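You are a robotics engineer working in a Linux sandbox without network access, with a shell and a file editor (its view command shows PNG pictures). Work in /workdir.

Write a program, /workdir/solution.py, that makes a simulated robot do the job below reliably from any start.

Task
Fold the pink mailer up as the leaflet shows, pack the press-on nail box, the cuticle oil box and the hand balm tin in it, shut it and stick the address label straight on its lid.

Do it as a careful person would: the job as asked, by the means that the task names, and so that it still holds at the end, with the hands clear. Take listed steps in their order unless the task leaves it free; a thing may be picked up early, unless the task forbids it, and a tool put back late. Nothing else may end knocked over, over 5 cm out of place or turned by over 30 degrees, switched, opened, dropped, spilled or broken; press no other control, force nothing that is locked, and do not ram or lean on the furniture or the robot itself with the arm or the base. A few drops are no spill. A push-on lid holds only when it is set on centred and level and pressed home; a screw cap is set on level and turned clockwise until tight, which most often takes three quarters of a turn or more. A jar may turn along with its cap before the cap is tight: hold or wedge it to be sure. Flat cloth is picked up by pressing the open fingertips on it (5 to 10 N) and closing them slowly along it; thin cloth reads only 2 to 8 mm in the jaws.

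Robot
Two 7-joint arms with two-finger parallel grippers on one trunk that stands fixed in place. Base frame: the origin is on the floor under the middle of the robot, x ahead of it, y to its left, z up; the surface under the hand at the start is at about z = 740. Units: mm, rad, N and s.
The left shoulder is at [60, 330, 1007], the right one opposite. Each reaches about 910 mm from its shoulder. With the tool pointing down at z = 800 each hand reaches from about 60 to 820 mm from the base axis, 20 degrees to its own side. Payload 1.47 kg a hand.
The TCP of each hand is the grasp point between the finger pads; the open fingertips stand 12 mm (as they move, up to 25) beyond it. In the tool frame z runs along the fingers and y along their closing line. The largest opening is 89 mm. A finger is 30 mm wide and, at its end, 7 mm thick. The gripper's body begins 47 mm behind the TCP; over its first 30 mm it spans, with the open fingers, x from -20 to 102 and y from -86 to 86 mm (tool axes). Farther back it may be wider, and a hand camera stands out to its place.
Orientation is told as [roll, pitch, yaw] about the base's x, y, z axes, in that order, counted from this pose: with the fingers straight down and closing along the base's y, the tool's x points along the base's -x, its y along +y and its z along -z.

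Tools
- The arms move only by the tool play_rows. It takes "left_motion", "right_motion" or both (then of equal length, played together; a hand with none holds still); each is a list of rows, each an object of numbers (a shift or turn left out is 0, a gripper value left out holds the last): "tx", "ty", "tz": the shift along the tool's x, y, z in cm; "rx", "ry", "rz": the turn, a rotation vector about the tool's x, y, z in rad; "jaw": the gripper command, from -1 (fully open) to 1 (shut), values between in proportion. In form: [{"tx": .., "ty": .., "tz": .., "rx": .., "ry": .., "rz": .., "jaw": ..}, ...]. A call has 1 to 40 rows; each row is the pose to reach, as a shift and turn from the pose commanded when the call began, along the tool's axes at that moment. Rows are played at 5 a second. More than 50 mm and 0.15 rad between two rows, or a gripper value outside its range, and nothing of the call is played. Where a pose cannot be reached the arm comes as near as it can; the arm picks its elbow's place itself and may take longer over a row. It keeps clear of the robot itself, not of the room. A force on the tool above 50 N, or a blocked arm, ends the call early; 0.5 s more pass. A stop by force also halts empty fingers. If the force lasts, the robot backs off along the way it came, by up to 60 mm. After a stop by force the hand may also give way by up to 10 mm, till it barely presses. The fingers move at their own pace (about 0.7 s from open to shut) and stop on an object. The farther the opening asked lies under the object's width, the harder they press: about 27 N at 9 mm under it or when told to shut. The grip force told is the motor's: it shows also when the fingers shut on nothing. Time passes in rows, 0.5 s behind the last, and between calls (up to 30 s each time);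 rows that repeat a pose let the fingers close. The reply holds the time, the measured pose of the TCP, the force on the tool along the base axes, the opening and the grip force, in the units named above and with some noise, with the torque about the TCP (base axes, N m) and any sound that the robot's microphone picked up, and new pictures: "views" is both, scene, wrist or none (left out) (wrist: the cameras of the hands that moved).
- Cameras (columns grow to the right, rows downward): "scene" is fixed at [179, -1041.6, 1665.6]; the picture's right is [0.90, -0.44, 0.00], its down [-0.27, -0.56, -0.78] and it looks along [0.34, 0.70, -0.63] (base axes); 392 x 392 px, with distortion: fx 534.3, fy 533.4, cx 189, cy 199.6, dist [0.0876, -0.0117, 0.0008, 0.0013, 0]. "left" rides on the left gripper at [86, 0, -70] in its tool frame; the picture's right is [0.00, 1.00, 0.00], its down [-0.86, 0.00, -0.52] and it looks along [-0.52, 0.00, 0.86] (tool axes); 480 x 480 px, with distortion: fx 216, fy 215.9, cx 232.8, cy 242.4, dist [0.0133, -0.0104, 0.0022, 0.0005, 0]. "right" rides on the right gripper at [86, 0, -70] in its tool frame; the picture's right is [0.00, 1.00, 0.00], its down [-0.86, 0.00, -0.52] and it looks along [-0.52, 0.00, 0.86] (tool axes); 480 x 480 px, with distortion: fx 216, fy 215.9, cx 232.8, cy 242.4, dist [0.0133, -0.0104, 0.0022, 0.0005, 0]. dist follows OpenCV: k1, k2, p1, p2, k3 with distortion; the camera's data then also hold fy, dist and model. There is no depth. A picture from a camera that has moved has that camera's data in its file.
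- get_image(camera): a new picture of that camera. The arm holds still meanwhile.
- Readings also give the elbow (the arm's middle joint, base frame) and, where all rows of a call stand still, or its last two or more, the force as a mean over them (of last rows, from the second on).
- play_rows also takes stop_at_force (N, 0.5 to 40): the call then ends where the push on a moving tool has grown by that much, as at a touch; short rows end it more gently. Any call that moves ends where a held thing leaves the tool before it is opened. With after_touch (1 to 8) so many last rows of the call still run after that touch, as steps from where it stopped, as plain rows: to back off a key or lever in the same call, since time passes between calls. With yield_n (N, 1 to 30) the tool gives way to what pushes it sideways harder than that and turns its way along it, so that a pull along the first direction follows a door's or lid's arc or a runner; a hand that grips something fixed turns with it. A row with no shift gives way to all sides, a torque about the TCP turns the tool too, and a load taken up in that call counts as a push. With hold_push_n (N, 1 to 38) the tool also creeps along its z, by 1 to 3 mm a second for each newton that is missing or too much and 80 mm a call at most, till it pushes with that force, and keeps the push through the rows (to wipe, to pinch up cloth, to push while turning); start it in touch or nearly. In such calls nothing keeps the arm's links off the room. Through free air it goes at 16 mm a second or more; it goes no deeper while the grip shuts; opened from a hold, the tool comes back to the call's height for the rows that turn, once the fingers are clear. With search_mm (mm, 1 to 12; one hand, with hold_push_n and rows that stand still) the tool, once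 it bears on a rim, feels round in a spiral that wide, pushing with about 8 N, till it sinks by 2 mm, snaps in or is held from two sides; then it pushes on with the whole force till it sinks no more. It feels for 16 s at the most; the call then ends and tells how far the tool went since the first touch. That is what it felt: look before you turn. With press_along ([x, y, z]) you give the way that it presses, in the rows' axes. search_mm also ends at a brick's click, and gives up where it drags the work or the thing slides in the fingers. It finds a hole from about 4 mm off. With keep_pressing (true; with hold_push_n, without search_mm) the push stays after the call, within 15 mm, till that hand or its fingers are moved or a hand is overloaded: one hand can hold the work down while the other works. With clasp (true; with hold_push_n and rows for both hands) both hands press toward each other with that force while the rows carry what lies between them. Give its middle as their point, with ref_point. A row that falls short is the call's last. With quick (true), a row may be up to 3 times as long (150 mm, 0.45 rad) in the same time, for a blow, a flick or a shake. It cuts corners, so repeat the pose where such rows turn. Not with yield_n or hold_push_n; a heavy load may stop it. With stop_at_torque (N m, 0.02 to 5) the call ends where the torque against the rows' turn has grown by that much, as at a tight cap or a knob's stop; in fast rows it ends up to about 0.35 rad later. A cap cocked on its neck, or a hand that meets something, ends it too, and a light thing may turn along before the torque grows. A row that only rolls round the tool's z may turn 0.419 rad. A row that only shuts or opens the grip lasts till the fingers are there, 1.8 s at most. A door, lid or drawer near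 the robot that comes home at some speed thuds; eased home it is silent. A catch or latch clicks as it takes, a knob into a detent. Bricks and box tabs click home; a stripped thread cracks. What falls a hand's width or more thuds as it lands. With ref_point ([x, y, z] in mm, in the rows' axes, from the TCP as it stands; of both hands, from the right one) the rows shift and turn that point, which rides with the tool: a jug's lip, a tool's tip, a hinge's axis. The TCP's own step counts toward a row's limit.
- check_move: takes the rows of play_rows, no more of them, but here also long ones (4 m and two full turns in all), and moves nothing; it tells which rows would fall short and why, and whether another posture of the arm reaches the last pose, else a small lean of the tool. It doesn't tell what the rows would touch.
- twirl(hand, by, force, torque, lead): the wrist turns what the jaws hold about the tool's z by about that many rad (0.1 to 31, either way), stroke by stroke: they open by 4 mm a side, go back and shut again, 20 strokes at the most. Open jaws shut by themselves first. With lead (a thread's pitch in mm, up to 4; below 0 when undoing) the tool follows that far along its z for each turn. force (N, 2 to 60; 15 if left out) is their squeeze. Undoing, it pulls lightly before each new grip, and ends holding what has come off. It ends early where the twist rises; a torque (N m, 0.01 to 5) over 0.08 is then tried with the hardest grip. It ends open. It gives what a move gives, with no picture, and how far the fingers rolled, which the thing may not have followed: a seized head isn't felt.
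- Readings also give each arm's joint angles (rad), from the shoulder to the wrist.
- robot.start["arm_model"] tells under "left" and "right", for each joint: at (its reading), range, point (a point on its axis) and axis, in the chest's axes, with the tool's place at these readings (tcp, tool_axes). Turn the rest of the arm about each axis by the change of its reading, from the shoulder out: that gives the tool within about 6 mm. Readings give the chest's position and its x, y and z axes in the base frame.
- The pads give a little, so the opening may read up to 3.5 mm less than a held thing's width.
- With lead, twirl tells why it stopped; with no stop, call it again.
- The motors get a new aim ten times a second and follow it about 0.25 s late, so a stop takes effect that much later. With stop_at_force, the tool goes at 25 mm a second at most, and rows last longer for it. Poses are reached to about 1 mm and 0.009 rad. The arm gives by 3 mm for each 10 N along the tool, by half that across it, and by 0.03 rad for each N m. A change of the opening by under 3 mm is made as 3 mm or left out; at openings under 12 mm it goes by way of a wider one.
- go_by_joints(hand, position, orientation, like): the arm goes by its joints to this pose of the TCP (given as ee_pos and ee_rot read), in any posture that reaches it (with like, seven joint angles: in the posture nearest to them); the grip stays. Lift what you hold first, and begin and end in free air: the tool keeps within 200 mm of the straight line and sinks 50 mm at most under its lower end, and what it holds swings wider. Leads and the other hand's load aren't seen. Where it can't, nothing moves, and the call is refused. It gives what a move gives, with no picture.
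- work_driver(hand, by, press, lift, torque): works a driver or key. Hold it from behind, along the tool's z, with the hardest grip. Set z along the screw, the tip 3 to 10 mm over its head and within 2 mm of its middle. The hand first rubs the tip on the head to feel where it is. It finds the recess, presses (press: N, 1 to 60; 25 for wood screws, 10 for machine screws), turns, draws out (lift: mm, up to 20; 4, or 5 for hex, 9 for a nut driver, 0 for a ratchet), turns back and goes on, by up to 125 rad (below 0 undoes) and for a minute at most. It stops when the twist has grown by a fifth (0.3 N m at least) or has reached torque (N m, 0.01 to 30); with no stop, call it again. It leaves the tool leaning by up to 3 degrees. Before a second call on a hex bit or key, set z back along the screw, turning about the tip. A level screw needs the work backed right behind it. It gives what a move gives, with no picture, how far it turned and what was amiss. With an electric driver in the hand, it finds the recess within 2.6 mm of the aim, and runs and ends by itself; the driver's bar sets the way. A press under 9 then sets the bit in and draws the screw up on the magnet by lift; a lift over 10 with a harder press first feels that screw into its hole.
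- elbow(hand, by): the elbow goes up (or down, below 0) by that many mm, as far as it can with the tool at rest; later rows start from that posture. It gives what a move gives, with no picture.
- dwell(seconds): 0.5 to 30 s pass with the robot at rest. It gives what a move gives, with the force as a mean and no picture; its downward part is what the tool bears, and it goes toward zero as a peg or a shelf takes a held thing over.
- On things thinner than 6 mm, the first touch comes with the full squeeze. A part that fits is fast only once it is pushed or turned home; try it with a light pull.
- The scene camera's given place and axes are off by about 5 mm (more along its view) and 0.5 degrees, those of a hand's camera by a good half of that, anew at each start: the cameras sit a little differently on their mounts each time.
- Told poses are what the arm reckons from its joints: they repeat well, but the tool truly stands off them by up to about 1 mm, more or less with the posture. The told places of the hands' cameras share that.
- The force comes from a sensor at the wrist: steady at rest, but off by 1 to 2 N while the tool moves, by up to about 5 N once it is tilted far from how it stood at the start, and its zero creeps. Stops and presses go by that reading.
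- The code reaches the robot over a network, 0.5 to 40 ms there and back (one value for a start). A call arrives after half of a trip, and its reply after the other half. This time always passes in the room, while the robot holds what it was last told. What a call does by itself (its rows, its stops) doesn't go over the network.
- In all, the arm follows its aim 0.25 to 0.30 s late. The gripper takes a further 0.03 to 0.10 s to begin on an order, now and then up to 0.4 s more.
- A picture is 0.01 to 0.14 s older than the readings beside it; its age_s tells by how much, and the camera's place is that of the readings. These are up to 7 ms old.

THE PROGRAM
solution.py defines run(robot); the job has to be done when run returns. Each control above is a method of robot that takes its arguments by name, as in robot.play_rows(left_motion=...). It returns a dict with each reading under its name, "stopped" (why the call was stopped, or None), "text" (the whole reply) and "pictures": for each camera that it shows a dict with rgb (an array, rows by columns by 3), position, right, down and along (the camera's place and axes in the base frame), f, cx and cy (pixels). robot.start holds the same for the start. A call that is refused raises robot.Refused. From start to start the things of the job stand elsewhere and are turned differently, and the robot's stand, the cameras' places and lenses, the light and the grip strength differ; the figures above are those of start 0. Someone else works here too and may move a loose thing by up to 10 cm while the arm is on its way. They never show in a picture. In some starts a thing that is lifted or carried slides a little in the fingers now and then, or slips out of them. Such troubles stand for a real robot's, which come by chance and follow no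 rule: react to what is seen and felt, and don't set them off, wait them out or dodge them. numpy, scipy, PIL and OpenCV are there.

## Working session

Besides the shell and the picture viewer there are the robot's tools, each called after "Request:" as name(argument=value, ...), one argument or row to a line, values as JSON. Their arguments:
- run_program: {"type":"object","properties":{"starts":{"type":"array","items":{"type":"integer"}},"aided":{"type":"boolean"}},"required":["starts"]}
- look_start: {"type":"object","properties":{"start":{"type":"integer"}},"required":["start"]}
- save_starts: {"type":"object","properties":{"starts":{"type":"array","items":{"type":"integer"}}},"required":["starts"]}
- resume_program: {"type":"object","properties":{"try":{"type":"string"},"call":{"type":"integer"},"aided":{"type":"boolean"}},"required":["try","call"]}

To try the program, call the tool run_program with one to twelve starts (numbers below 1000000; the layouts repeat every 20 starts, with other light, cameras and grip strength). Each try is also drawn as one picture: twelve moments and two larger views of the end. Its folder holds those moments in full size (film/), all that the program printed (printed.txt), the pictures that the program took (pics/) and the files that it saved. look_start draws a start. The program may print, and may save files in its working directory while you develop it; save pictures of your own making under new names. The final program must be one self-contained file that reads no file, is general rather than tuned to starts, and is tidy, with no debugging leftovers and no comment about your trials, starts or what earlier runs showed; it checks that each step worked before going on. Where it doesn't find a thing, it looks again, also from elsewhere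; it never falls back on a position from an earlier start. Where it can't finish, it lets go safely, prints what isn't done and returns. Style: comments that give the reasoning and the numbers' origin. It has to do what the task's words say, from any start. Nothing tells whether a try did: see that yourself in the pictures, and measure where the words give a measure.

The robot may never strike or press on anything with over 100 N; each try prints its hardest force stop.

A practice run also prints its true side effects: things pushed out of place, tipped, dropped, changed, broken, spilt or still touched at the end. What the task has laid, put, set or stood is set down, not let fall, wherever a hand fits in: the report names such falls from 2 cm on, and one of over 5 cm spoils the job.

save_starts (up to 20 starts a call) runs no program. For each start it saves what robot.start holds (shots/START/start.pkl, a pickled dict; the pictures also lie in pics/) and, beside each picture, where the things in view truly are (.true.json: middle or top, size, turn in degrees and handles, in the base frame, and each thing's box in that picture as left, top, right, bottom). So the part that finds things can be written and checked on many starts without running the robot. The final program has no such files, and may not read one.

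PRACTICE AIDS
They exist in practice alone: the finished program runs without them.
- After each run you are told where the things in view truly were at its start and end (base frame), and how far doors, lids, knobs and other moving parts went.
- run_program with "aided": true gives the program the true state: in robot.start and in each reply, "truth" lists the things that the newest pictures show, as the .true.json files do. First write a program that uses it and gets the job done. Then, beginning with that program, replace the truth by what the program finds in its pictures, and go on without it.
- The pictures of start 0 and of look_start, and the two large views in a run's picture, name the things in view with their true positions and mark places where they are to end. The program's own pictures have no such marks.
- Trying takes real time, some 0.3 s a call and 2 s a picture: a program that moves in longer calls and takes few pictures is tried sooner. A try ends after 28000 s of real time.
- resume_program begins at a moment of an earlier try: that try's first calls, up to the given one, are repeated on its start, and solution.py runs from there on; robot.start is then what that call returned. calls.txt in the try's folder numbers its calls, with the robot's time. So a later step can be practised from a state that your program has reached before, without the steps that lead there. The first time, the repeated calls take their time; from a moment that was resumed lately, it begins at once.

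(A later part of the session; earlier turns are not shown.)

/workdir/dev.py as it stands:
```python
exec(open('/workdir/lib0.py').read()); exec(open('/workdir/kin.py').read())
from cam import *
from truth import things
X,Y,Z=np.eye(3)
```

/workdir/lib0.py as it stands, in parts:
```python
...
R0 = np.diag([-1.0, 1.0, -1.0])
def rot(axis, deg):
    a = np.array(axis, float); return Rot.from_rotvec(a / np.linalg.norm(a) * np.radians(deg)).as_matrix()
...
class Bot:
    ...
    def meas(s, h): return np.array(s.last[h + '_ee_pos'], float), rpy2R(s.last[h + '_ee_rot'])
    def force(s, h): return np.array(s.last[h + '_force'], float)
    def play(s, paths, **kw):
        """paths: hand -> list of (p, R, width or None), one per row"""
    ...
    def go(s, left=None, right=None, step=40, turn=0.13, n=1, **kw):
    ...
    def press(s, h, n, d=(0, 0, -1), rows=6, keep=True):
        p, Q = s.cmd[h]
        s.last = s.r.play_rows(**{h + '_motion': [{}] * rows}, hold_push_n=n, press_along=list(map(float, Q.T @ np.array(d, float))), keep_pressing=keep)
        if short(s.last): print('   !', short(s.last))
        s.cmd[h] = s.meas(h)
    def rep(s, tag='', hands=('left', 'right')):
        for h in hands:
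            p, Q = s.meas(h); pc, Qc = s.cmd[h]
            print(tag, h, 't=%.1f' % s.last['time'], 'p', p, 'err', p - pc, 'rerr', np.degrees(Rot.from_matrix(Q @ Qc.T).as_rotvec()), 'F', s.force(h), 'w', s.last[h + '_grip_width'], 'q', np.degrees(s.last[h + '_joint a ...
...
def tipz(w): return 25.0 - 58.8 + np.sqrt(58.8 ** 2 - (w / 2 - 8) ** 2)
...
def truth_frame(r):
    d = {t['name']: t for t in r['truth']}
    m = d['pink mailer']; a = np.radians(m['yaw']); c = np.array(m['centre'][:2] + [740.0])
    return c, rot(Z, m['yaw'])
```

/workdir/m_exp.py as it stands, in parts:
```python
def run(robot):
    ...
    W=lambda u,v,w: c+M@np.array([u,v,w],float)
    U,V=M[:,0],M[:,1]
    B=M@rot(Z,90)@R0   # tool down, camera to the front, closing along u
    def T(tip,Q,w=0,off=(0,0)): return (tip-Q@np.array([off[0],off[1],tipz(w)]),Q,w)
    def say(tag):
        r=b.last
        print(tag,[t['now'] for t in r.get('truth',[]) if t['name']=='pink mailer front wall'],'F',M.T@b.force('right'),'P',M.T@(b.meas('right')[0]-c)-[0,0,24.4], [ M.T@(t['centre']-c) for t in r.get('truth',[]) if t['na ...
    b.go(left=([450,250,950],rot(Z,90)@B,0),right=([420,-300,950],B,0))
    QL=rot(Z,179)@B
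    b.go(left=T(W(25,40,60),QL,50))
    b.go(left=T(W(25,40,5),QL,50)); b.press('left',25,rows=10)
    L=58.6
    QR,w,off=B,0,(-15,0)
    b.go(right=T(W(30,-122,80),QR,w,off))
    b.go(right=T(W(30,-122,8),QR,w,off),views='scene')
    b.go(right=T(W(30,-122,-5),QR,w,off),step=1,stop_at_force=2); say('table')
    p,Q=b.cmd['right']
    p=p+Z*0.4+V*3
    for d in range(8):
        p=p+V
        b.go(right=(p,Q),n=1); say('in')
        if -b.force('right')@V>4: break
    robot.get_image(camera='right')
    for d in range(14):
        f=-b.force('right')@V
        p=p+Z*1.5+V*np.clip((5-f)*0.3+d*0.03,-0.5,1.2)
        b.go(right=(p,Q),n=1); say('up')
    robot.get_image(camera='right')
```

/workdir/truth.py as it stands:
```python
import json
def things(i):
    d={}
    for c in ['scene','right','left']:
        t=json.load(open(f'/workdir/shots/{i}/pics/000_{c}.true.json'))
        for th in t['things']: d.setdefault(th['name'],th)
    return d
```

Request:
run_program(
  starts=[0],
  aided=true,
)

```text
start 0: the program ran to its end; ended at 30 s after 28 calls; force stops 0; side effects: nail mailer is still touched; picture: runs/011_start0/film.png
truly, at the start (base frame, mm): pink mailer middle [543.0, -113.0, 741.0], turned -74.0 degrees; press-on nail box middle [511.0, 213.0, 748.0], turned -100.0 degrees; pink mailer inside top [546.0, -112.0, 743.0], turned -74.0 degrees; cuticle oil box middle [623.0, 210.0, 750.0], turned 48.0 degrees; hand balm tin middle [696.0, 126.0, 749.0], turned -86.0 degrees; address label middle [532.0, -436.0, 815.0], turned -99.0 degrees; pink mailer right outer wall middle [579.0, -236.0, 741.0], turned to -0.0 degrees (shut 90.0, open 0.0); pink mailer right front ear middle [493.0, -254.0, 741.0], turned to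 -0.0 degrees (shut 90.0, open 0.0); pink mailer right wall top middle [588.0, -267.0, 741.0], turned to 0.0 degrees (shut 90.0, open 0.0); pink mailer right inner wall middle [597.0, -298.0, 741.0], turned to 0.0 degrees (shut 90.0, open 0.0); pink mailer right back ear middle [660.0, -205.0, 741.0], turned to 0.0 degrees (shut 90.0, open 0.0); pink mailer front wall middle [458.0, -138.0, 741.0], turned to 0.0 degrees (shut 90.0, open 0.0); label feeder middle [583.0, -443.0, 777.0], turned -99.0 degrees; pink mailer back wall middle [628.0, -88.0, 741.0], turned to -0.0 degrees (shut 90.0, open 0.0); pink mailer left inner wall middle [488.0, 72.0, 741.0], turned to 0.0 degrees (shut 90.0, open 0.0); pink mailer left wall top middle [497.0, 41.0, 741.0], turned to 0.0 degrees (shut 90.0, open 0.0)
truly, at the end (base frame, mm): pink mailer middle [544.0, -114.0, 741.0], turned -74.0 degrees; press-on nail box middle [511.0, 213.0, 748.0], turned -100.0 degrees; pink mailer inside top [548.0, -113.0, 743.0], turned -74.0 degrees; cuticle oil box middle [623.0, 210.0, 750.0], turned 48.0 degrees; hand balm tin middle [696.0, 126.0, 749.0], turned -86.0 degrees; address label middle [532.0, -436.0, 815.0], turned -99.0 degrees; pink mailer back wall middle [629.0, -89.0, 741.0], turned to 0.0 degrees (shut 90.0, open 0.0); pink mailer front wall middle [460.0, -139.0, 742.0], turned to 1.1 degrees (shut 90.0, open 0.0); pink mailer right front ear middle [495.0, -255.0, 742.0], turned to 0.0 degrees (shut 90.0, open 0.0); pink mailer right back ear middle [662.0, -206.0, 742.0], turned to 0.0 degrees (shut 90.0, open 0.0); pink mailer right outer wall middle [581.0, -237.0, 742.0], turned to 0.0 degrees (shut 90.0, open 0.0); pink mailer lid middle [713.0, -64.0, 741.0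], turned to -0.0 degrees (shut 90.0, open 0.0); pink mailer right wall top middle [590.0, -268.0, 742.0], turned to -0.0 degrees (shut 90.0, open 0.0); pink mailer left back ear middle [594.0, 27.0, 742.0], turned to 0.0 degrees (shut 90.0, open 0.0); pink mailer left front ear middle [427.0, -23.0, 742.0], turned to 0.0 degrees (shut 90.0, open 0.0); pink mailer right lid wing middle [745.0, -168.0, 742.0], turned to 0.0 degrees (shut 90.0, open 0.0)
truly, parts that move: pink mailer right outer wall turns from 90 (shut) to 0 (open) degrees: -0 at the start, -0 to -0 on the way, 0 at the end; pink mailer right front ear turns from 90 (shut) to 0 (open) degrees: -0 at the start, -0 to -0 on the way, 0 at the end; pink mailer right wall top turns from 90 (shut) to 0 (open) degrees: 0 at the start, 0 to 0 on the way, -0 at the end; pink mailer right inner wall turns from 90 (shut) to 0 (open) degrees: 0 at the start, 0 to 0 on the way, 0 at the end; pink mailer right back ear turns from 90 (shut) to 0 (open) degrees: 0 at the start, 0 to 0 on the way, 0 at the end; pink mailer front wall turns from 90 (shut) to 0 (open) degrees: 0 at the start, 0 to 3.9 on the way, 1.1 at the end; pink mailer back wall turns from 90 (shut) to 0 (open) degrees: -0 at the start, -0 to -0 on the way, 0 at the end; pink mailer left inner wall turns from 90 (shut) to 0 (open) degrees: 0 at the start, 0 to 0 on the way, 0 at the end
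table [0.0] F [ 0.2  0.1 -0.1] P [  29.5 -138.     0.1] [array([ 1. , -0.3,  1. ])]
in [0.0] F [ 0.1  0.1 -0.1] P [  30.1 -133.8    0.7] [array([ 1. , -0.3,  1. ])]
in [0.0] F [0.2 0.2 0.1] P [  29.9 -132.8    0.2] [array([ 1. , -0.3,  1. ])]
in [-0.0] F [ 0.9 -2.   0.2] P [  30.  -132.5    0.4] [array([ 1. , -0.3,  1. ])]
in [-0.0] F [ 0. -4.  1.] P [  30.1 -132.4    0.5] [array([ 1. , -0.3,  1. ])]
in [-0.0] F [ 1.3 -5.4  2. ] P [  30.  -132.4    0.5] [array([ 1. , -0.3,  1. ])]
up [0.2] F [ 1.2 -4.4 -0.3] P [  30.  -132.3    0.7] [array([ 1. , -0.3,  1. ])]
up [1.3] F [ 1.2 -4.5 -0.3] P [  30.1 -132.5    2. ] [array([ 1. , -0.3,  1. ])]
up [2.8] F [ 1.3 -4.3 -1. ] P [  30.  -132.2    3.2] [array([1.2, 0.7, 1. ])]
up [3.9] F [ 0.8 -4.4 -0.7] P [  30.3 -131.3    5.4] [array([1.2, 0.7, 1. ])]
up [1.1] F [ 0.4  0.2 -0.2] P [  29.4 -128.9    8. ] [array([1.2, 0.7, 1. ])]
up [1.1] F [ 0.3  0.2 -0.2] P [  30.1 -127.1    9.3] [array([1.2, 0.7, 1. ])]
up [1.1] F [0.4 0.2 0.4] P [  30.  -126.2   10.8] [array([1.2, 0.7, 1. ])]
up [1.1] F [0.1 0.3 0.1] P [  29.4 -124.8   13. ] [array([1.2, 0.7, 1. ])]
up [1.1] F [0.3 0.  0.2] P [  30.2 -124.    13.9] [array([1.2, 0.7, 1. ])]
up [1.1] F [0.2 0.3 0.1] P [  29.7 -122.8   15.3] [array([1.2, 0.7, 1. ])]
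up [1.1] F [0.3 0.3 0.1] P [  29.4 -121.3   17.1] [array([1.2, 0.7, 1. ])]
up [1.1] F [0.3 0.2 0.2] P [  30.2 -120.9   18.2] [array([1.2, 0.7, 1. ])]
up [1.1] F [0.3 0.2 0. ] P [  29.7 -119.5   19.6] [array([1.2, 0.7, 1. ])]
up [1.1] F [0.2 0.  0.1] P [  30.1 -117.7   21.5] [array([1.2, 0.7, 1. ])]
```

```bash
cd /workdir; python3 - <<'E'
s=open('/workdir/m_exp.py').read()
s=s.replace("QR,w,off=B,0,(-15,0)","QR,w,off=rot(U,2.5)@rot(Z,-90)@B,89,(0,44.4)")
s=s.replace("QL=rot(Z,179)@B","QL=rot(U,-12)@rot(Z,179)@B").replace("W(25,40,","W(25,48,")
s=s.replace("""    def say(tag):
        r=b.last""","""    def say(tag):
        r=b.last; p,Q=b.meas('right'); tip=p+Q@np.array([off[0],off[1],tipz(w)])""").replace("M.T@(b.meas('right')[0]-c)-[0,0,24.4]","M.T@(tip-c)")
s=s.replace(""", [ M.T@(t['centre']-c) for t in r.get('truth',[]) if t['name']=='pink mailer'])""",")")
s=s.replace("p=p+Z*0.4+V*3","p=p+Z*0.4+V*2")
open('/workdir/m_exp.py','w').write(s)
E
cat lib0.py m_exp.py > solution.py
```

```text
(no output)
```

Request:
run_program(
  starts=[0],
  aided=true,
)

```text
start 0: the program ran to its end; ended at 34 s after 31 calls; force stops 0; side effects: nail mailer is still touched; nail mailer back is still touched; picture: runs/012_start0/film.png
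truly, at the start (base frame, mm): pink mailer middle [543.0, -113.0, 741.0], turned -74.0 degrees; press-on nail box middle [511.0, 213.0, 748.0], turned -100.0 degrees; pink mailer inside top [546.0, -112.0, 743.0], turned -74.0 degrees; cuticle oil box middle [623.0, 210.0, 750.0], turned 48.0 degrees; hand balm tin middle [696.0, 126.0, 749.0], turned -86.0 degrees; address label middle [532.0, -436.0, 815.0], turned -99.0 degrees; pink mailer right outer wall middle [579.0, -236.0, 741.0], turned to -0.0 degrees (shut 90.0, open 0.0); pink mailer right front ear middle [493.0, -254.0, 741.0], turned to -0.0 degrees (shut 90.0, open 0.0); pink mailer right wall top middle [588.0, -267.0, 741.0], turned to 0.0 degrees (shut 90.0, open 0.0); pink mailer right inner wall middle [597.0, -298.0, 741.0], turned to 0.0 degrees (shut 90.0, open 0.0); pink mailer right back ear middle [660.0, -205.0, 741.0], turned to 0.0 degrees (shut 90.0, open 0.0); pink mailer front wall middle [458.0, -138.0, 741.0], turned to 0.0 degrees (shut 90.0, open 0.0); label feeder middle [583.0, -443.0, 777.0], turned -99.0 degrees; pink mailer back wall middle [628.0, -88.0, 741.0], turned to -0.0 degrees (shut 90.0, open 0.0); pink mailer left inner wall middle [488.0, 72.0, 741.0], turned to 0.0 degrees (shut 90.0, open 0.0); pink mailer left wall top middle [497.0, 41.0, 741.0], turned to 0.0 degrees (shut 90.0, open 0.0)
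truly, at the end (base frame, mm): pink mailer middle [544.0, -114.0, 742.0], turned -74.0 degrees; press-on nail box middle [511.0, 213.0, 748.0], turned -100.0 degrees; pink mailer inside top [548.0, -112.0, 743.0], turned -74.0 degrees; cuticle oil box middle [623.0, 210.0, 750.0], turned 48.0 degrees; hand balm tin middle [696.0, 126.0, 749.0], turned -86.0 degrees; address label middle [532.0, -436.0, 815.0], turned -99.0 degrees; pink mailer back wall middle [629.0, -89.0, 741.0], turned to 0.0 degrees (shut 90.0, open 0.0); pink mailer front wall middle [459.0, -138.0, 742.0], turned to -0.0 degrees (shut 90.0, open 0.0); pink mailer right front ear middle [494.0, -254.0, 742.0], turned to -0.0 degrees (shut 90.0, open 0.0); pink mailer right back ear middle [661.0, -205.0, 742.0], turned to 0.0 degrees (shut 90.0, open 0.0); pink mailer lid middle [712.0, -64.0, 741.0], turned to 0.0 degrees (shut 90.0, open 0.0); pink mailer right outer wall middle [580.0, -236.0, 742.0], turned to 0.0 degrees (shut 90.0, open 0.0); pink mailer left back ear middle [593.0, 27.0, 742.0], turned to 0.0 degrees (shut 90.0, open 0.0); pink mailer left outer wall middle [508.0, 9.0, 742.0], turned to 0.0 degrees (shut 90.0, open 0.0); pink mailer right wall top middle [589.0, -268.0, 742.0], turned to -0.0 degrees (shut 90.0, open 0.0); pink mailer right lid wing middle [744.0, -168.0, 742.0], turned to 0.0 degrees (shut 90.0, open 0.0)
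truly, parts that move: pink mailer right outer wall turns from 90 (shut) to 0 (open) degrees: -0 at the start, -0 to -0 on the way, 0 at the end; pink mailer right front ear turns from 90 (shut) to 0 (open) degrees: -0 at the start, -0 to -0 on the way, -0 at the end; pink mailer right wall top turns from 90 (shut) to 0 (open) degrees: 0 at the start, 0 to 0 on the way, -0 at the end; pink mailer right inner wall turns from 90 (shut) to 0 (open) degrees: 0 at the start, 0 to 0 on the way, 0 at the end; pink mailer right back ear turns from 90 (shut) to 0 (open) degrees: 0 at the start, 0 to 0 on the way, 0 at the end; pink mailer front wall turns from 90 (shut) to 0 (open) degrees: 0 at the start, 0 to 0 on the way, -0 at the end; pink mailer back wall turns from 90 (shut) to 0 (open) degrees: -0 at the start, -0 to -0 on the way, 0 at the end; pink mailer left inner wall turns from 90 (shut) to 0 (open) degrees: 0 at the start, 0 to 0 on the way, 0 at the end
   ! left hand out of reach, approached as far as the arm can: row 13 (row 13: the arm is stretched; short by 17.0 mm and 0.052 rad)
   ! left hand out of reach, approached as far as the arm can: row 1 (row 1: the arm is stretched; short by 21.0 mm and 0.017 rad)
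table [-0.0] F [ 0.2 -0.1 -0.1] P [  29.7 -123.6    2.6]
in [-0.0] F [0.1 0.1 0. ] P [  29.9 -119.9    3.1]
in [-0.0] F [0.1 0.2 0.1] P [  29.5 -118.7    3.7]
in [-0.0] F [-0.1  0.4  0.2] P [  29.5 -117.2    3.5]
in [-0.0] F [0.2 0.1 0.2] P [  30.  -117.     3.5]
in [-0.0] F [ 0.1 -0.1  0.3] P [  29.7 -115.9    3.2]
in [-0.0] F [0.2 0.3 0. ] P [  29.6 -114.7    3.4]
in [-0.0] F [0.1 0.2 0. ] P [  30.1 -114.3    3.7]
in [-0.0] F [0.1 0.3 0.1] P [  29.5 -112.8    3.3]
up [-0.0] F [ 0.2  0.1 -0.1] P [  30.2 -110.9    4.2]
up [-0.0] F [0.2 0.2 0.1] P [  30.4 -109.4    6.3]
up [-0.0] F [0.2 0.1 0. ] P [  29.8 -108.3    8. ]
up [-0.0] F [ 0.2  0.3 -0.2] P [  29.5 -106.9    9.3]
up [-0.0] F [0.2 0.  0. ] P [  30.5 -105.9   11. ]
up [-0.0] F [0.2 0.  0. ] P [  30.2 -104.9   12.1]
up [-0.0] F [0.4 0.6 0.1] P [  30.4 -103.3   13.4]
up [-0.0] F [0.1 0.1 0. ] P [  30.2 -102.1   15.2]
up [-0.0] F [0.2 0.  0. ] P [  29.7 -101.    16.5]
up [-0.0] F [0.  0.1 0. ] P [ 30.1 -99.2  17.7]
up [-0.0] F [ 0.1  0.1 -0.2] P [ 29.9 -98.   19.3]
up [-0.0] F [0.2 0.3 0.2] P [ 29.7 -97.1  20.8]
up [-0.0] F [0.2 0.3 0. ] P [ 29.6 -95.7  22.3]
up [-0.0] F [0.2 0.4 0. ] P [ 30.8 -94.7  23.8]
```

```bash
cd /workdir; python3 - <<'E'
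s=open('/workdir/m_exp.py').read()
s=s.replace("89,(0,44.4)","89,(0,-44.4)")
s=s.replace("QL=rot(U,-12)@rot(Z,179)@B","QL=rot(V,-30)@rot(Z,179)@B").replace("W(25,48,60),QL,50","W(-10,40,60),QL,0").replace("W(25,48,5),QL,50","W(-10,40,7),QL,0")
s=s.replace("range(14)","range(12)").replace("p=p+Z*1.5+","p=p+Z*2+")
open('/workdir/m_exp.py','w').write(s)
E
cat lib0.py m_exp.py > solution.py
```

```text
(no output)
```

Request:
run_program(
  starts=[0],
  aided=true,
)

```text
start 0: the program ran to its end; ended at 32 s after 29 calls; force stops 0; side effects: nail mailer is still touched; picture: runs/013_start0/film.png
truly, at the start (base frame, mm): pink mailer middle [543.0, -113.0, 741.0], turned -74.0 degrees; press-on nail box middle [511.0, 213.0, 748.0], turned -100.0 degrees; pink mailer inside top [546.0, -112.0, 743.0], turned -74.0 degrees; cuticle oil box middle [623.0, 210.0, 750.0], turned 48.0 degrees; hand balm tin middle [696.0, 126.0, 749.0], turned -86.0 degrees; address label middle [532.0, -436.0, 815.0], turned -99.0 degrees; pink mailer right outer wall middle [579.0, -236.0, 741.0], turned to -0.0 degrees (shut 90.0, open 0.0); pink mailer right front ear middle [493.0, -254.0, 741.0], turned to -0.0 degrees (shut 90.0, open 0.0); pink mailer right wall top middle [588.0, -267.0, 741.0], turned to 0.0 degrees (shut 90.0, open 0.0); pink mailer right inner wall middle [597.0, -298.0, 741.0], turned to 0.0 degrees (shut 90.0, open 0.0); pink mailer right back ear middle [660.0, -205.0, 741.0], turned to 0.0 degrees (shut 90.0, open 0.0); pink mailer front wall middle [458.0, -138.0, 741.0], turned to 0.0 degrees (shut 90.0, open 0.0); label feeder middle [583.0, -443.0, 777.0], turned -99.0 degrees; pink mailer back wall middle [628.0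, -88.0, 741.0], turned to -0.0 degrees (shut 90.0, open 0.0); pink mailer left inner wall middle [488.0, 72.0, 741.0], turned to 0.0 degrees (shut 90.0, open 0.0); pink mailer left wall top middle [497.0, 41.0, 741.0], turned to 0.0 degrees (shut 90.0, open 0.0)
truly, at the end (base frame, mm): pink mailer middle [546.0, -115.0, 741.0], turned -74.0 degrees; press-on nail box middle [511.0, 213.0, 748.0], turned -100.0 degrees; pink mailer inside top [549.0, -114.0, 743.0], turned -74.0 degrees; cuticle oil box middle [623.0, 210.0, 750.0], turned 48.0 degrees; hand balm tin middle [696.0, 126.0, 749.0], turned -86.0 degrees; address label middle [532.0, -436.0, 815.0], turned -99.0 degrees; pink mailer front wall middle [461.0, -140.0, 742.0], turned to -0.0 degrees (shut 90.0, open 0.0); pink mailer back wall middle [631.0, -90.0, 742.0], turned to 0.0 degrees (shut 90.0, open 0.0); pink mailer right front ear middle [496.0, -256.0, 742.0], turned to 0.0 degrees (shut 90.0, open 0.0); pink mailer left back ear middle [595.0, 26.0, 742.0], turned to 0.0 degrees (shut 90.0, open 0.0); pink mailer left outer wall middle [509.0, 8.0, 742.0], turned to 0.0 degrees (shut 90.0, open 0.0); pink mailer right outer wall middle [582.0, -238.0, 742.0], turned to 0.0 degrees (shut 90.0, open 0.0); pink mailer lid middle [714.0, -66.0, 742.0], turned to -0.0 degrees (shut 90.0, open 0.0); pink mailer left wall top middle [500.0, 39.0, 742.0], turned to -0.0 degrees (shut 90.0, open 0.0); pink mailer right wall top middle [591.0, -270.0, 742.0], turned to -0.0 degrees (shut 90.0, open 0.0); pink mailer right back ear middle [663.0, -207.0, 742.0], turned to 0.0 degrees (shut 90.0, open 0.0)
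truly, parts that move: pink mailer right outer wall turns from 90 (shut) to 0 (open) degrees: -0 at the start, -0 to -0 on the way, 0 at the end; pink mailer right front ear turns from 90 (shut) to 0 (open) degrees: -0 at the start, -0 to -0 on the way, 0 at the end; pink mailer right wall top turns from 90 (shut) to 0 (open) degrees: 0 at the start, 0 to 0 on the way, -0 at the end; pink mailer right inner wall turns from 90 (shut) to 0 (open) degrees: 0 at the start, 0 to 0 on the way, 0 at the end; pink mailer right back ear turns from 90 (shut) to 0 (open) degrees: 0 at the start, 0 to 0 on the way, 0 at the end; pink mailer front wall turns from 90 (shut) to 0 (open) degrees: 0 at the start, 0 to 0 on the way, -0 at the end; pink mailer back wall turns from 90 (shut) to 0 (open) degrees: -0 at the start, -0 to -0 on the way, 0 at the end; pink mailer left inner wall turns from 90 (shut) to 0 (open) degrees: 0 at the start, 0 to 0 on the way, 0 at the end
table [0.0] F [0.2 0.  0.1] P [  30.3 -122.7    0.4]
in [0.0] F [0.2 0.3 0.2] P [  29.8 -120.2    0.6]
in [0.0] F [ 0.2 -0.1  0.1] P [  29.8 -119.1    1.1]
in [0.0] F [0.2 0.  0.1] P [  29.9 -117.7    0.6]
in [0.0] F [0.1 0.3 0.2] P [  29.3 -116.1    1.3]
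in [0.0] F [0.2 0.1 0.2] P [  29.5 -116.3    1.1]
in [-0.0] F [-0.3 -1.7  1.8] P [  29.7 -115.1    1.3]
in [-0.0] F [ 0.2 -2.9  5. ] P [  30.  -114.2    2.5]
in [-0.0] F [ 0.1 -3.   4.8] P [  30.  -114.2    2.6]
up [-0.0] F [ 0.6  0.  -0.2] P [  30.  -111.9    3.5]
up [-0.0] F [ 0.2 -0.1  0. ] P [  29.5 -111.     5. ]
up [-0.0] F [0.6 0.2 0.1] P [  29.7 -109.6    7.1]
up [-0.0] F [ 0.2  0.1 -0.1] P [  29.7 -108.4    9. ]
up [-0.0] F [ 0.3  0.  -0.1] P [  29.6 -107.3   11. ]
up [-0.0] F [ 0.5  0.1 -0.1] P [  30.4 -106.    13.1]
up [-0.0] F [0.2 0.1 0. ] P [  29.9 -104.7   14.6]
up [-0.0] F [0.2 0.1 0. ] P [  29.4 -104.    16.9]
up [-0.0] F [0.2 0.2 0.2] P [  30.2 -102.2   18.9]
up [-0.0] F [0.2 0.  0.1] P [  29.6 -101.2   20.3]
up [-0.0] F [ 0.4  0.2 -0.2] P [ 30.2 -99.7  22.6]
up [-0.0] F [ 0.3  0.2 -0.5] P [ 29.8 -98.7  24. ]
```

```bash
cd /workdir; cat > m_exp.py <<'E'
def run(robot):
    b = Bot(robot)
    c, M = truth_frame(robot.start)
    W=lambda u,v,w: c+M@np.array([u,v,w],float)
    B=M@rot(Z,90)@R0   # tool down, camera to the front, closing along u
    def T(tip,Q,w=0,off=(0,0)): return (tip-Q@np.array([off[0],off[1],tipz(w)]),Q,w)
    def say(tag):
        r=b.last
        print(tag,[t['now'] for t in r.get('truth',[]) if t['name']=='pink mailer front wall'],'F',M.T@b.force('right'),'FL',M.T@b.force('left'), [ (t['centre'],t['yaw'],t['tilt']) for t in r.get('truth',[]) if t['name']=='pink mailer'])
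    b.go(left=([450,200,950],B,89),right=([380,-330,950],R0,0))
    b.go(left=T(W(0,30,40),B,89)); b.go(left=T(W(0,30,5),B,89)); b.press('left',6,rows=6); say('pressed')
    M2=rot(Z,-90); c2=np.array([381+55,-60,740.])
    p,Q=T(c2+M2@[0,30,2.5],R0,89)[:2]; p[2]=b.cmd['left'][0][2]
    b.go(left=(p,Q),step=8,turn=0.03,hold_push_n=6); say('dragged'); b.cmd['left']=b.meas('left')
    b.go(left=(p+Z*30,Q))
    c,M=truth_frame(b.last); U,V=M[:,0],M[:,1]; B=M@rot(Z,90)@R0
    QL=rot(V,-20)@rot(Z,179)@B
    b.go(left=([480,100,850],rot(Z,90)@B,0))
    b.go(left=T(W(-20,40,60),QL))
    b.go(left=T(W(-20,40,6),QL)); b.press('left',12,rows=6)
    QR=rot(U,35)@rot(Z,-90)@B
    b.go(right=([380,-200,880],rot(Z,-90)@B,0))
    b.go(right=T(W(50,-140,60),QR)); b.go(right=T(W(50,-140,-25),QR)); b.rep(hands=['right'])
    off=(0,6)
    def at(a,r=40,g=-1.5):
        a=np.radians(a); return W(50,-59-r*np.cos(a)+g*np.sin(a),1.3+r*np.sin(a)+g*np.cos(a))
    a=-30
    for a1 in (15,30,60,90,120,150):
        b.play({'right':[T(at(x),QR,0,off) for x in np.linspace(a,a1,12)]},views='scene' if a1==15 else 'none'); say('push %d'%a1)
        a=a1-50
        b.play({'right':[T(at(x),QR,0,off) for x in np.linspace(a1,max(a,-30),6)]}); say('   rel')
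        if a1==90: robot.dwell(seconds=20); b.go(right=b.cmd['right']); say('   20s')
    b.go(right=(b.cmd['right'][0]+Z*60,None)); say('free')
    robot.dwell(seconds=30); b.go(right=b.cmd['right'],views='both'); say('   30s')
E
cat lib0.py m_exp.py > solution.py
```

```text
(no output)
```

Request:
run_program(
  starts=[0],
  aided=true,
)

```text
start 0: the program ran to its end; ended at 109 s after 30 calls; force stops 1, the hardest at 50 N; side effects: nail mailer is still touched; picture: runs/014_start0/film.png
truly, at the start (base frame, mm): pink mailer middle [543.0, -113.0, 741.0], turned -74.0 degrees; press-on nail box middle [511.0, 213.0, 748.0], turned -100.0 degrees; pink mailer inside top [546.0, -112.0, 743.0], turned -74.0 degrees; cuticle oil box middle [623.0, 210.0, 750.0], turned 48.0 degrees; hand balm tin middle [696.0, 126.0, 749.0], turned -86.0 degrees; address label middle [532.0, -436.0, 815.0], turned -99.0 degrees; pink mailer right outer wall middle [579.0, -236.0, 741.0], turned to -0.0 degrees (shut 90.0, open 0.0); pink mailer right front ear middle [493.0, -254.0, 741.0], turned to -0.0 degrees (shut 90.0, open 0.0); pink mailer right wall top middle [588.0, -267.0, 741.0], turned to 0.0 degrees (shut 90.0, open 0.0); pink mailer right inner wall middle [597.0, -298.0, 741.0], turned to 0.0 degrees (shut 90.0, open 0.0); pink mailer right back ear middle [660.0, -205.0, 741.0], turned to 0.0 degrees (shut 90.0, open 0.0); pink mailer front wall middle [458.0, -138.0, 741.0], turned to 0.0 degrees (shut 90.0, open 0.0); label feeder middle [583.0, -443.0, 777.0], turned -99.0 degrees; pink mailer back wall middle [628.0, -88.0, 741.0], turned to -0.0 degrees (shut 90.0, open 0.0); pink mailer left inner wall middle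 [488.0, 72.0, 741.0], turned to 0.0 degrees (shut 90.0, open 0.0); pink mailer left wall top middle [497.0, 41.0, 741.0], turned to 0.0 degrees (shut 90.0, open 0.0)
truly, at the end (base frame, mm): pink mailer middle [506.0, -69.0, 741.0], turned -69.0 degrees; press-on nail box middle [511.0, 213.0, 748.0], turned -100.0 degrees; pink mailer inside top [509.0, -68.0, 743.0], turned -69.0 degrees; cuticle oil box middle [623.0, 210.0, 750.0], turned 48.0 degrees; hand balm tin middle [696.0, 126.0, 749.0], turned -86.0 degrees; address label middle [532.0, -436.0, 815.0], turned -99.0 degrees; pink mailer back wall middle [588.0, -38.0, 741.0], turned to -0.0 degrees (shut 90.0, open 0.0); pink mailer front wall middle [425.0, -100.0, 752.0], turned to 21.4 degrees (shut 90.0, open 0.0); pink mailer left outer wall middle [460.0, 50.0, 742.0], turned to 0.1 degrees (shut 90.0, open 0.0); pink mailer left back ear middle [544.0, 75.0, 742.0], turned to 0.0 degrees (shut 90.0, open 0.0); pink mailer left front ear middle [383.0, 14.0, 752.0], turned to 0.0 degrees (shut 90.0, open 0.0); pink mailer left wall top middle [448.0, 81.0, 742.0], turned to -0.0 degrees (shut 90.0, open 0.0); pink mailer right front ear middle [469.0, -213.0, 752.0], turned to 0.0 degrees (shut 90.0, open 0.0); pink mailer right outer wall middle [551.0, -189.0, 742.0], turned to 0.0 degrees (shut 90.0, open 0.0); pink mailer right back ear middle [630.0, -151.0, 742.0], turned to 0.1 degrees (shut 90.0, open 0.0); pink mailer left inner wall middle [437.0, 111.0, 742.0], turned to -0.0 degrees (shut 90.0, open 0.0)
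truly, parts that move: pink mailer right outer wall turns from 90 (shut) to 0 (open) degrees: -0 at the start, -0 to 0.7 on the way, 0 at the end; pink mailer right front ear turns from 90 (shut) to 0 (open) degrees: -0 at the start, -0 to -0 on the way, 0 at the end; pink mailer right wall top turns from 90 (shut) to 0 (open) degrees: 0 at the start, 0 to 0 on the way, -0 at the end; pink mailer right inner wall turns from 90 (shut) to 0 (open) degrees: 0 at the start, 0 to 0 on the way, 0 at the end; pink mailer right back ear turns from 90 (shut) to 0 (open) degrees: 0 at the start, 0 to 0.1 on the way, 0.1 at the end; pink mailer front wall turns from 90 (shut) to 0 (open) degrees: 0 at the start, 0 to 58.3 on the way, 21.4 at the end; pink mailer back wall turns from 90 (shut) to 0 (open) degrees: -0 at the start, -0 to 4.7 on the way, -0 at the end; pink mailer left inner wall turns from 90 (shut) to 0 (open) degrees: 0 at the start, 0 to 0 on the way, -0 at the end
pressed [0.0] F [ 0.2  0.1 -0.1] FL [-0.5 -1.3  5.2] [([543.0, -114.0, 741.0], -74.0, 0)]
dragged [0.0] F [0.2 0.2 0. ] FL [0.8 0.9 6.9] [([460.0, -83.0, 741.0], -83.0, 0)]
 right t=27.6 p [ 311.3 -150.4  735.3] err [-0.9 -0.   0.3] rerr [0.1 0.2 0. ] F [-0.3 -0.1  0. ] w 0.0 q [-116.   -5.  157.  162. -133.   23.   75.]
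push 15 [13.9] F [ 1.1 -2.8 -3. ] FL [-1.9  2.9 12. ] [([468.0, -83.0, 746.0], -80.0, 5)]
   rel [3.4] F [ 1.3 -5.  -0.5] FL [-0.5  4.1 10.7] [([471.0, -83.0, 741.0], -79.0, 0)]
push 30 [18.2] F [ 0.6 -4.3 -2.8] FL [ 0.2  4.  11.8] [([471.0, -84.0, 746.0], -78.0, 5)]
   rel [6.1] F [-0.1 -2.2 -0.4] FL [-1.   2.1 12.1] [([472.0, -83.0, 741.0], -78.0, 0)]
push 60 [45.6] F [ 1.3 -4.3 -1.5] FL [ 0.9  4.8 10.3] [([473.0, -84.0, 743.0], -77.0, 1)]
   rel [20.0] F [ 0.3  0.2 -0.1] FL [ 0.3  3.6 11.2] [([473.0, -84.0, 741.0], -77.0, 0)]
push 90 [58.3] F [  4.1 -13.   12.3] FL [-0.9  4.5 11.7] [([476.0, -83.0, 741.0], -76.0, 0)]
   rel [27.4] F [ 0.3  0.2 -0.1] FL [-1.5  3.6 12.7] [([476.0, -83.0, 741.0], -76.0, 0)]
   20s [27.3] F [ 0.6 -0.4 -0.5] FL [-1.1  3.8 12. ] [([476.0, -83.0, 741.0], -76.0, 0)]
   ! stops so far: 1, the hardest at 50 N | stopped in row 12 (right hand): the force on the tool passed its limit at 50 N (the readings are from after the stop); the commanded pose is now the measured one
push 120 [52.8] F [ 1.6 -1.5 -1.6] FL [-1.6  1.2  3.6] [([494.0, -76.0, 743.0], -72.0, 1)]
   ! stops so far: 1, the hardest at 50 N
   rel [28.7] F [0.3 0.2 0. ] FL [0.5 1.1 1.9] [([502.0, -71.0, 741.0], -71.0, 0)]
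   ! stops so far: 1, the hardest at 50 N
push 150 [18.0] F [0.3 0.1 1. ] FL [-0.5  1.   2. ] [([506.0, -69.0, 742.0], -69.0, 0)]
   ! stops so far: 1, the hardest at 50 N
   rel [21.4] F [ 0.2  0.2 -0.2] FL [0.2 0.2 2.2] [([506.0, -69.0, 741.0], -69.0, 0)]
   ! stops so far: 1, the hardest at 50 N
free [21.4] F [ 0.1  0.2 -0.3] FL [-0.3 -0.2  2.1] [([506.0, -69.0, 741.0], -69.0, 0)]
   ! stops so far: 1, the hardest at 50 N
   30s [21.4] F [ 0.2 -0.  -0.3] FL [-0.  -0.2  1.9] [([506.0, -69.0, 741.0], -69.0, 0)]
```

```bash
cd /workdir; cat > m_exp.py <<'E'
def run(robot):
    b = Bot(robot)
    b.go(left=([400,400,1000],R0,0),right=([300,-520,900],R0,0))
    E=381
    for name,Q,w,guess in [('-x side',R0,0,lambda d:15 if d<65 else 30),('y closed',rot(Z,-90)@R0,0,lambda d:min(8+d*0.8,55)),('y 40',rot(Z,-90)@R0,40,lambda d:min(28+d*0.8,70)),('y 89',rot(Z,-90)@R0,89,lambda d:min(52+d*0.9,88))]:
        out=[]
        b.go(right=([270,-520,800],Q,w),n=6)
        for d in ([5,20,40,60,70,80,95] if 'x' in name else [3,6,10,20,30,38,45,52,60,70,85] if w==0 else [10,25,38,48,58,70]):
            z=740-d+tipz(w); x=E-guess(d)-12
            b.go(right=([x-5,-520,b.cmd['right'][0][2]],Q)); b.go(right=([x,-520,z],Q))
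            r=b.go(right=([x+40,-520,z],Q),step=2,stop_at_force=2.5)
            p=b.meas('right')[0]; out.append((round(740-p[2]+tipz(w),1),round(E-p[0],1)))
        print(name,' '.join('%s:%s'%o for o in out))
        b.go(right=([270,-520,p[2]],Q))
        b.go(right=([270,-520,800],Q))
E
cat lib0.py m_exp.py > solution.py
```

```text
(no output)
```

Request:
run_program(
  starts=[0],
)

```text
start 0: the program ran to its end; ended at 167 s after 103 calls; force stops 0; side effects: none; picture: runs/015_start0/film.png
truly, at the start (base frame, mm): pink mailer middle [543.0, -113.0, 741.0], turned -74.0 degrees; press-on nail box middle [511.0, 213.0, 748.0], turned -100.0 degrees; pink mailer inside top [546.0, -112.0, 743.0], turned -74.0 degrees; cuticle oil box middle [623.0, 210.0, 750.0], turned 48.0 degrees; hand balm tin middle [696.0, 126.0, 749.0], turned -86.0 degrees; address label middle [532.0, -436.0, 815.0], turned -99.0 degrees; pink mailer right outer wall middle [579.0, -236.0, 741.0], turned to -0.0 degrees (shut 90.0, open 0.0); pink mailer right front ear middle [493.0, -254.0, 741.0], turned to -0.0 degrees (shut 90.0, open 0.0); pink mailer right wall top middle [588.0, -267.0, 741.0], turned to 0.0 degrees (shut 90.0, open 0.0); pink mailer right inner wall middle [597.0, -298.0, 741.0], turned to 0.0 degrees (shut 90.0, open 0.0); pink mailer right back ear middle [660.0, -205.0, 741.0], turned to 0.0 degrees (shut 90.0, open 0.0); pink mailer front wall middle [458.0, -138.0, 741.0], turned to 0.0 degrees (shut 90.0, open 0.0); label feeder middle [583.0, -443.0, 777.0], turned -99.0 degrees; pink mailer back wall middle [628.0, -88.0, 741.0], turned to -0.0 degrees (shut 90.0, open 0.0); pink mailer left inner wall middle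 [488.0, 72.0, 741.0], turned to 0.0 degrees (shut 90.0, open 0.0); pink mailer left wall top middle [497.0, 41.0, 741.0], turned to 0.0 degrees (shut 90.0, open 0.0)
truly, at the end (base frame, mm): pink mailer middle [543.0, -113.0, 741.0], turned -74.0 degrees; press-on nail box middle [511.0, 213.0, 748.0], turned -100.0 degrees; pink mailer inside top [546.0, -112.0, 743.0], turned -74.0 degrees; cuticle oil box middle [623.0, 210.0, 750.0], turned 48.0 degrees; hand balm tin middle [696.0, 126.0, 749.0], turned -86.0 degrees; address label middle [532.0, -436.0, 815.0], turned -99.0 degrees; label feeder middle [583.0, -443.0, 777.0], turned -99.0 degrees; pink mailer right front ear middle [493.0, -254.0, 741.0], turned to -0.0 degrees (shut 90.0, open 0.0); pink mailer right inner wall middle [597.0, -298.0, 741.0], turned to 0.0 degrees (shut 90.0, open 0.0); pink mailer right wall top middle [588.0, -267.0, 741.0], turned to 0.0 degrees (shut 90.0, open 0.0); pink mailer right outer wall middle [579.0, -236.0, 741.0], turned to -0.0 degrees (shut 90.0, open 0.0); pink mailer left inner wall middle [488.0, 72.0, 741.0], turned to 0.0 degrees (shut 90.0, open 0.0); pink mailer front wall middle [458.0, -138.0, 741.0], turned to 0.0 degrees (shut 90.0, open 0.0)
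truly, parts that move: pink mailer right outer wall turns from 90 (shut) to 0 (open) degrees: -0 at the start, -0 to -0 on the way, -0 at the end; pink mailer right front ear turns from 90 (shut) to 0 (open) degrees: -0 at the start, -0 to -0 on the way, -0 at the end; pink mailer right wall top turns from 90 (shut) to 0 (open) degrees: 0 at the start, 0 to 0 on the way, 0 at the end; pink mailer right inner wall turns from 90 (shut) to 0 (open) degrees: 0 at the start, 0 to 0 on the way, 0 at the end; pink mailer right back ear turns from 90 (shut) to 0 (open) degrees: 0 at the start, 0 to 0 on the way, 0 at the end; pink mailer front wall turns from 90 (shut) to 0 (open) degrees: 0 at the start, 0 to 0 on the way, 0 at the end; pink mailer back wall turns from 90 (shut) to 0 (open) degrees: -0 at the start, -0 to -0 on the way, -0 at the end; pink mailer left inner wall turns from 90 (shut) to 0 (open) degrees: 0 at the start, 0 to 0 on the way, 0 at the end
-x side 4.7:16.1 19.7:16.4 39.9:17.1 60.2:16.9 70.6:17.1 79.6:22.3 95.5:24.7
y closed 2.8:7.6 6.3:7.6 9.4:14.1 20.1:14.6 30.1:14.3 38.0:14.2 44.2:18.0 52.6:26.4 59.4:47.0 70.7:52.9 84.7:52.7
y 40 10.2:35.0 25.6:35.1 37.8:35.0 47.6:43.0 58.1:53.8 69.8:70.3
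y 89 10.5:59.4 24.7:59.3 38.1:59.3 48.2:67.4 57.8:76.6 69.7:82.4
```

```bash
cd /workdir
cat > geo.py <<'E'
# offline collision model, all in the mailer frame (u,v,w), table top w=0
TH=2.6
def H(axis,pt,deg):
    R=rot(axis,deg); pt=np.array(pt,float); A=np.eye(4); A[:3,:3]=R; A[:3,3]=pt-R@pt; return A
def panels(a):
    g=lambda k:a.get(k,0); h=TH/2; out={}
    out['base']=(np.eye(4),[(-98.2,-59),(98.2,-59),(98.2,59),(-98.2,59)])
    F=H(-X,(0,-59,h),g('FW')); Bk=H(X,(0,59,h),g('BW')); Ld=Bk@H(X,(0,118,h),g('L')); Tk=Ld@H(X,(0,232,h),g('TF'))
    out['FW']=(F,[(-94.8,-117.6),(94.8,-117.6),(94.8,-59),(-94.8,-59)])
    out['BW']=(Bk,[(-94.8,59),(94.8,59),(94.8,118),(-94.8,118)])
    out['L']=(Ld,[(-87.5,118),(87.5,118),(87.5,232),(-87.5,232)])
    out['TF']=(Tk,[(-82,232),(82,232),(82,268),(77,279),(66,284),(-66,284),(-77,279),(-82,268)])
    for s,n in ((1,'R'),(-1,'L')):
        m=lambda P:[(s*u,v) for u,v in P]
        O=H(-s*Y,(s*98.2,0,h),g(n+'OW')); Tp=O@H(-s*Y,(s*157.3,0,h),g(n+'WT')); I=Tp@H(-s*Y,(s*164.1,0,h),g(n+'IW'))
        out[n+'OW']=(O,m([(98.2,-59),(157.3,-59),(157.3,59),(98.2,59)]))
        out[n+'WT']=(Tp,m([(157.3,-55.5),(164.1,-55.5),(164.1,55.5),(157.3,55.5)]))
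        out[n+'IW']=(I,m([(164.1,-55.5),(219.5,-52.5),(219.5,52.5),(164.1,55.5)]))
        ear=[(94.8,61.2),(146,61.2),(149,64),(149,99.5),(124,113),(94.8,115.5)]
        out[n+'FE']=(F@H(-s*Y,(s*94.8,0,h),g(n+'FE')),m([(u,-v) for u,v in ear]))
        out[n+'BE']=(Bk@H(-s*Y,(s*94.8,0,h),g(n+'BE')),m(ear))
        out[n+'LW']=(Ld@H(-s*Y,(s*87.5,0,h),g(n+'LW')),m([(87.5,120),(100,124),(114,134),(126,149),(135,168),(135,207),(87.5,224)]))
    return out
def hand_boxes(w):
    t=tipz(w); B=[]
    def box(n,lo,hi,R=np.eye(3)): lo,hi=np.array(lo,float),np.array(hi,float); B.append((n,(lo+hi)/2,np.abs(hi-lo)/2,R))
    def bar(n,a,b,hx,hy):
        a,b=np.array([0,*a],float),np.array([0,*b],float); d=b-a; L=np.linalg.norm(d); d/=L
        B.append((n,(a+b)/2,np.array([hx,hy,L/2]),np.c_[X,np.cross(d,X),d]))
    for s,n in ((1,'+'),(-1,'-')):
        y=w/2
        box('pad'+n,(-15,s*y,t-38),(15,s*(y+6),t)); box('rib'+n,(-8,s*(y+6),t-42),(8,s*(y+12.6),t-7.5))
        bar('link'+n,(s*(y+8),t-41),(s*(y+24),t-59),13,6); bar('knuckle'+n,(s*(y+20),t-58),(s*(y+44-w*0.08),t-68),10,7)
        bar('inner'+n,(s*(y+9),t-44),(s*18,-55),13,6); bar('outer'+n,(s*(y+42-w*0.08),t-68),(s*40,-95),8,7)
    box('palm',(-22,-50,-47),(22,50,-65)); box('body',(-30,-54,-65),(30,54,-150)); box('wrist',(-42,-42,-150),(42,42,-290))
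    box('xbox',(-58,-20,-80),(-28,20,-130)); box('cam',(66,-16,-52),(106,16,-92)); box('camarm',(30,-6,-80),(80,6,-125))
    return B
def box_pts(c,h,R,step=5):
    g=[np.linspace(-x,x,max(2,int(2*x/step)+2)) for x in h]
    P=np.stack(np.meshgrid(*g,indexing='ij'),-1).reshape(-1,3)
    P=P[(np.abs(np.abs(P)-h)<1e-6).any(1)]
    return P@R.T+c
_hp={}
def hand_pts(w):
    k=round(w)
    if k not in _hp:
        Ps=[];ns=[]
        for n,c,h,R in hand_boxes(k):
            P=box_pts(c,h,R,2.5 if n[:3] in('pad','rib') else 5 if h.max()<30 else 9); Ps.append(P); ns+=[n]*len(P)
        _hp[k]=(np.vstack(Ps),np.array(ns))
    return _hp[k]
def sd_box(P,c,h,R):
    d=np.abs((P-c)@R)-h; return np.linalg.norm(np.maximum(d,0),axis=1)+np.minimum(d.max(1),0)
def sd_panel(P,A,poly):
    q=(P-A[:3,3])@A[:3,:3]; poly=np.array(poly,float); e=np.roll(poly,-1,0)-poly; n=np.c_[e[:,1],-e[:,0]]; n/=np.linalg.norm(n,axis=1)[:,None]
    if ((poly.mean(0)-poly[0])@n[0])>0: n=-n
    d=np.c_[(q[:,:2]@n.T-(poly*n).sum(1)).max(1),np.abs(q[:,2]-TH/2)-TH/2]
    return np.linalg.norm(np.maximum(d,0),axis=1)+np.minimum(d.max(1),0)
def clear(pose,a=None,other=None,edge=-1e4,within=8,base=np.eye(4)):
    p,Q,w=pose; P,ns=hand_pts(w); P=P@Q.T+p; res=[]
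    def add(n,d):
        i=d.argmin()
        if d[i]<(within if n!='hand' else 40): res.append((round(float(d[i]),1),n,str(ns[i])))
    add('table',sd_box(P,np.array([0,edge+1e4,-15]),np.array([1e4,1e4,15]),np.eye(3)) if edge>-1e4 else P[:,2])
    if a is not None:
        for n,(A,poly) in panels(a).items(): add(n,sd_panel(P,base@A,poly))
    if other is not None:
        p2,Q2,w2=other; add('hand',np.min([sd_box(P,Q2@c+p2,h,Q2@R) for n,c,h,R in hand_boxes(w2)],0))
    return ' '.join('%s/%s:%s'%(n,k,d) for d,n,k in sorted(res))
def draw(a,poses,views=((-70,25),(-20,25)),s=1.1,size=520,edge=None,ctr=(0,20,70),base=np.eye(4)):
    faces=[]
    for n,(A,poly) in panels(a).items():
        A=base@A; faces.append((np.array([[u,v,TH/2] for u,v in poly])@A[:3,:3].T+A[:3,3],(190,170,250)))
    for k,(p,Q,w) in enumerate(poses):
        for n,c,h,R in hand_boxes(w):
            for ax in range(3):
                for sg in(-1,1):
                    i,j=[x for x in range(3) if x!=ax]; F=np.zeros((4,3)); F[:,ax]=sg*h[ax]; F[:,i]=np.array([-1,1,1,-1])*h[i]; F[:,j]=np.array([-1,-1,1,1])*h[j]
                    faces.append(((F@R.T+c)@Q.T+p,(90,90,90) if n not in('palm','body','wrist') else [(240,220,200),(200,240,210)][k%2]))
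    out=[]
    for az,el in views:
        d=np.array([np.cos(np.radians(az))*np.cos(np.radians(el)),np.sin(np.radians(az))*np.cos(np.radians(el)),np.sin(np.radians(el))]); r=np.cross(Z,d); r/=np.linalg.norm(r); up=np.cross(d,r)
        im=np.full((size,size,3),255,np.uint8); zb=np.full((size,size),-1e9); yy,xx=np.mgrid[:size,:size]
        for F,col in faces:
            F=F-ctr; q=np.c_[F@r*s+size/2,size/2-F@up*s]; z=F@d; m=np.zeros((size,size),np.uint8); cv2.fillPoly(m,[q.round().astype(np.int32)],1); cv2.polylines(m,[q.round().astype(np.int32)],True,2)
            k=np.linalg.lstsq(np.c_[q,np.ones(len(q))],z,rcond=None)[0]; zz=np.clip(k[0]*xx+k[1]*yy+k[2],z.min(),z.max())+(m==2)*1.0; vis=(m>0)&(zz>zb); zb[vis]=zz[vis]; im[vis]=col; im[vis&(m==2)]=0
        out.append(im)
    return np.hstack(out)
E
echo "exec(open('/workdir/geo.py').read())" >> dev.py
python3 - <<'E'
exec(open('dev.py').read())
B=rot(Z,90)@R0
def T(tip,Q,w=0,off=(0,0)): return (np.array(tip,float)-Q@np.array([off[0],off[1],tipz(w)]),Q,w)
hold=T((-45,15,2.6),rot(Y,-15)@rot(Z,270)@B)
def at(a,r=45,g=-1.5):
    a=np.radians(a); return np.array([35,-59-r*np.cos(a)+g*np.sin(a),1.3+r*np.sin(a)+g*np.cos(a)])
for a in (-10,0,30,60,90,120,150,172):
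    lean=np.interp(a,[0,60,120,172],[60,60,45,5])
    Q=rot(X,lean)@rot(Z,-270)@B
    po=T(at(a),Q,0,(0,-6)); print(a,clear(po,{'FW':max(a,0)},hold,edge=-45),'|',clear(hold,{'FW':a}))
cv2.imwrite('v/a.png',draw({'FW':172},[hold,po]))
E
```

```text
-10 FW/rib-:-1.2 | table/pad+:-1.3 base/pad+:-1.1
0 FW/pad-:-1.1 | table/pad+:-1.3 base/pad+:-1.1
30 FW/rib-:-0.6 | table/pad+:-1.3 base/pad+:-1.1
60 FW/rib-:-0.8 | table/pad+:-1.3 base/pad+:-1.1
90 FW/pad-:0.2 | table/pad+:-1.3 base/pad+:-1.1
120 FW/pad-:0.2 | table/pad+:-1.3 base/pad+:-1.1 FW/knuckle-:6.0
150 FW/pad-:0.2 hand/body:22.7 | table/pad+:-1.3 base/pad+:-1.1
172 FW/pad-:0.2 hand/xbox:5.2 base/pad+:5.4 | table/pad+:-1.3 base/pad+:-1.1 FW/rib-:3.2
```

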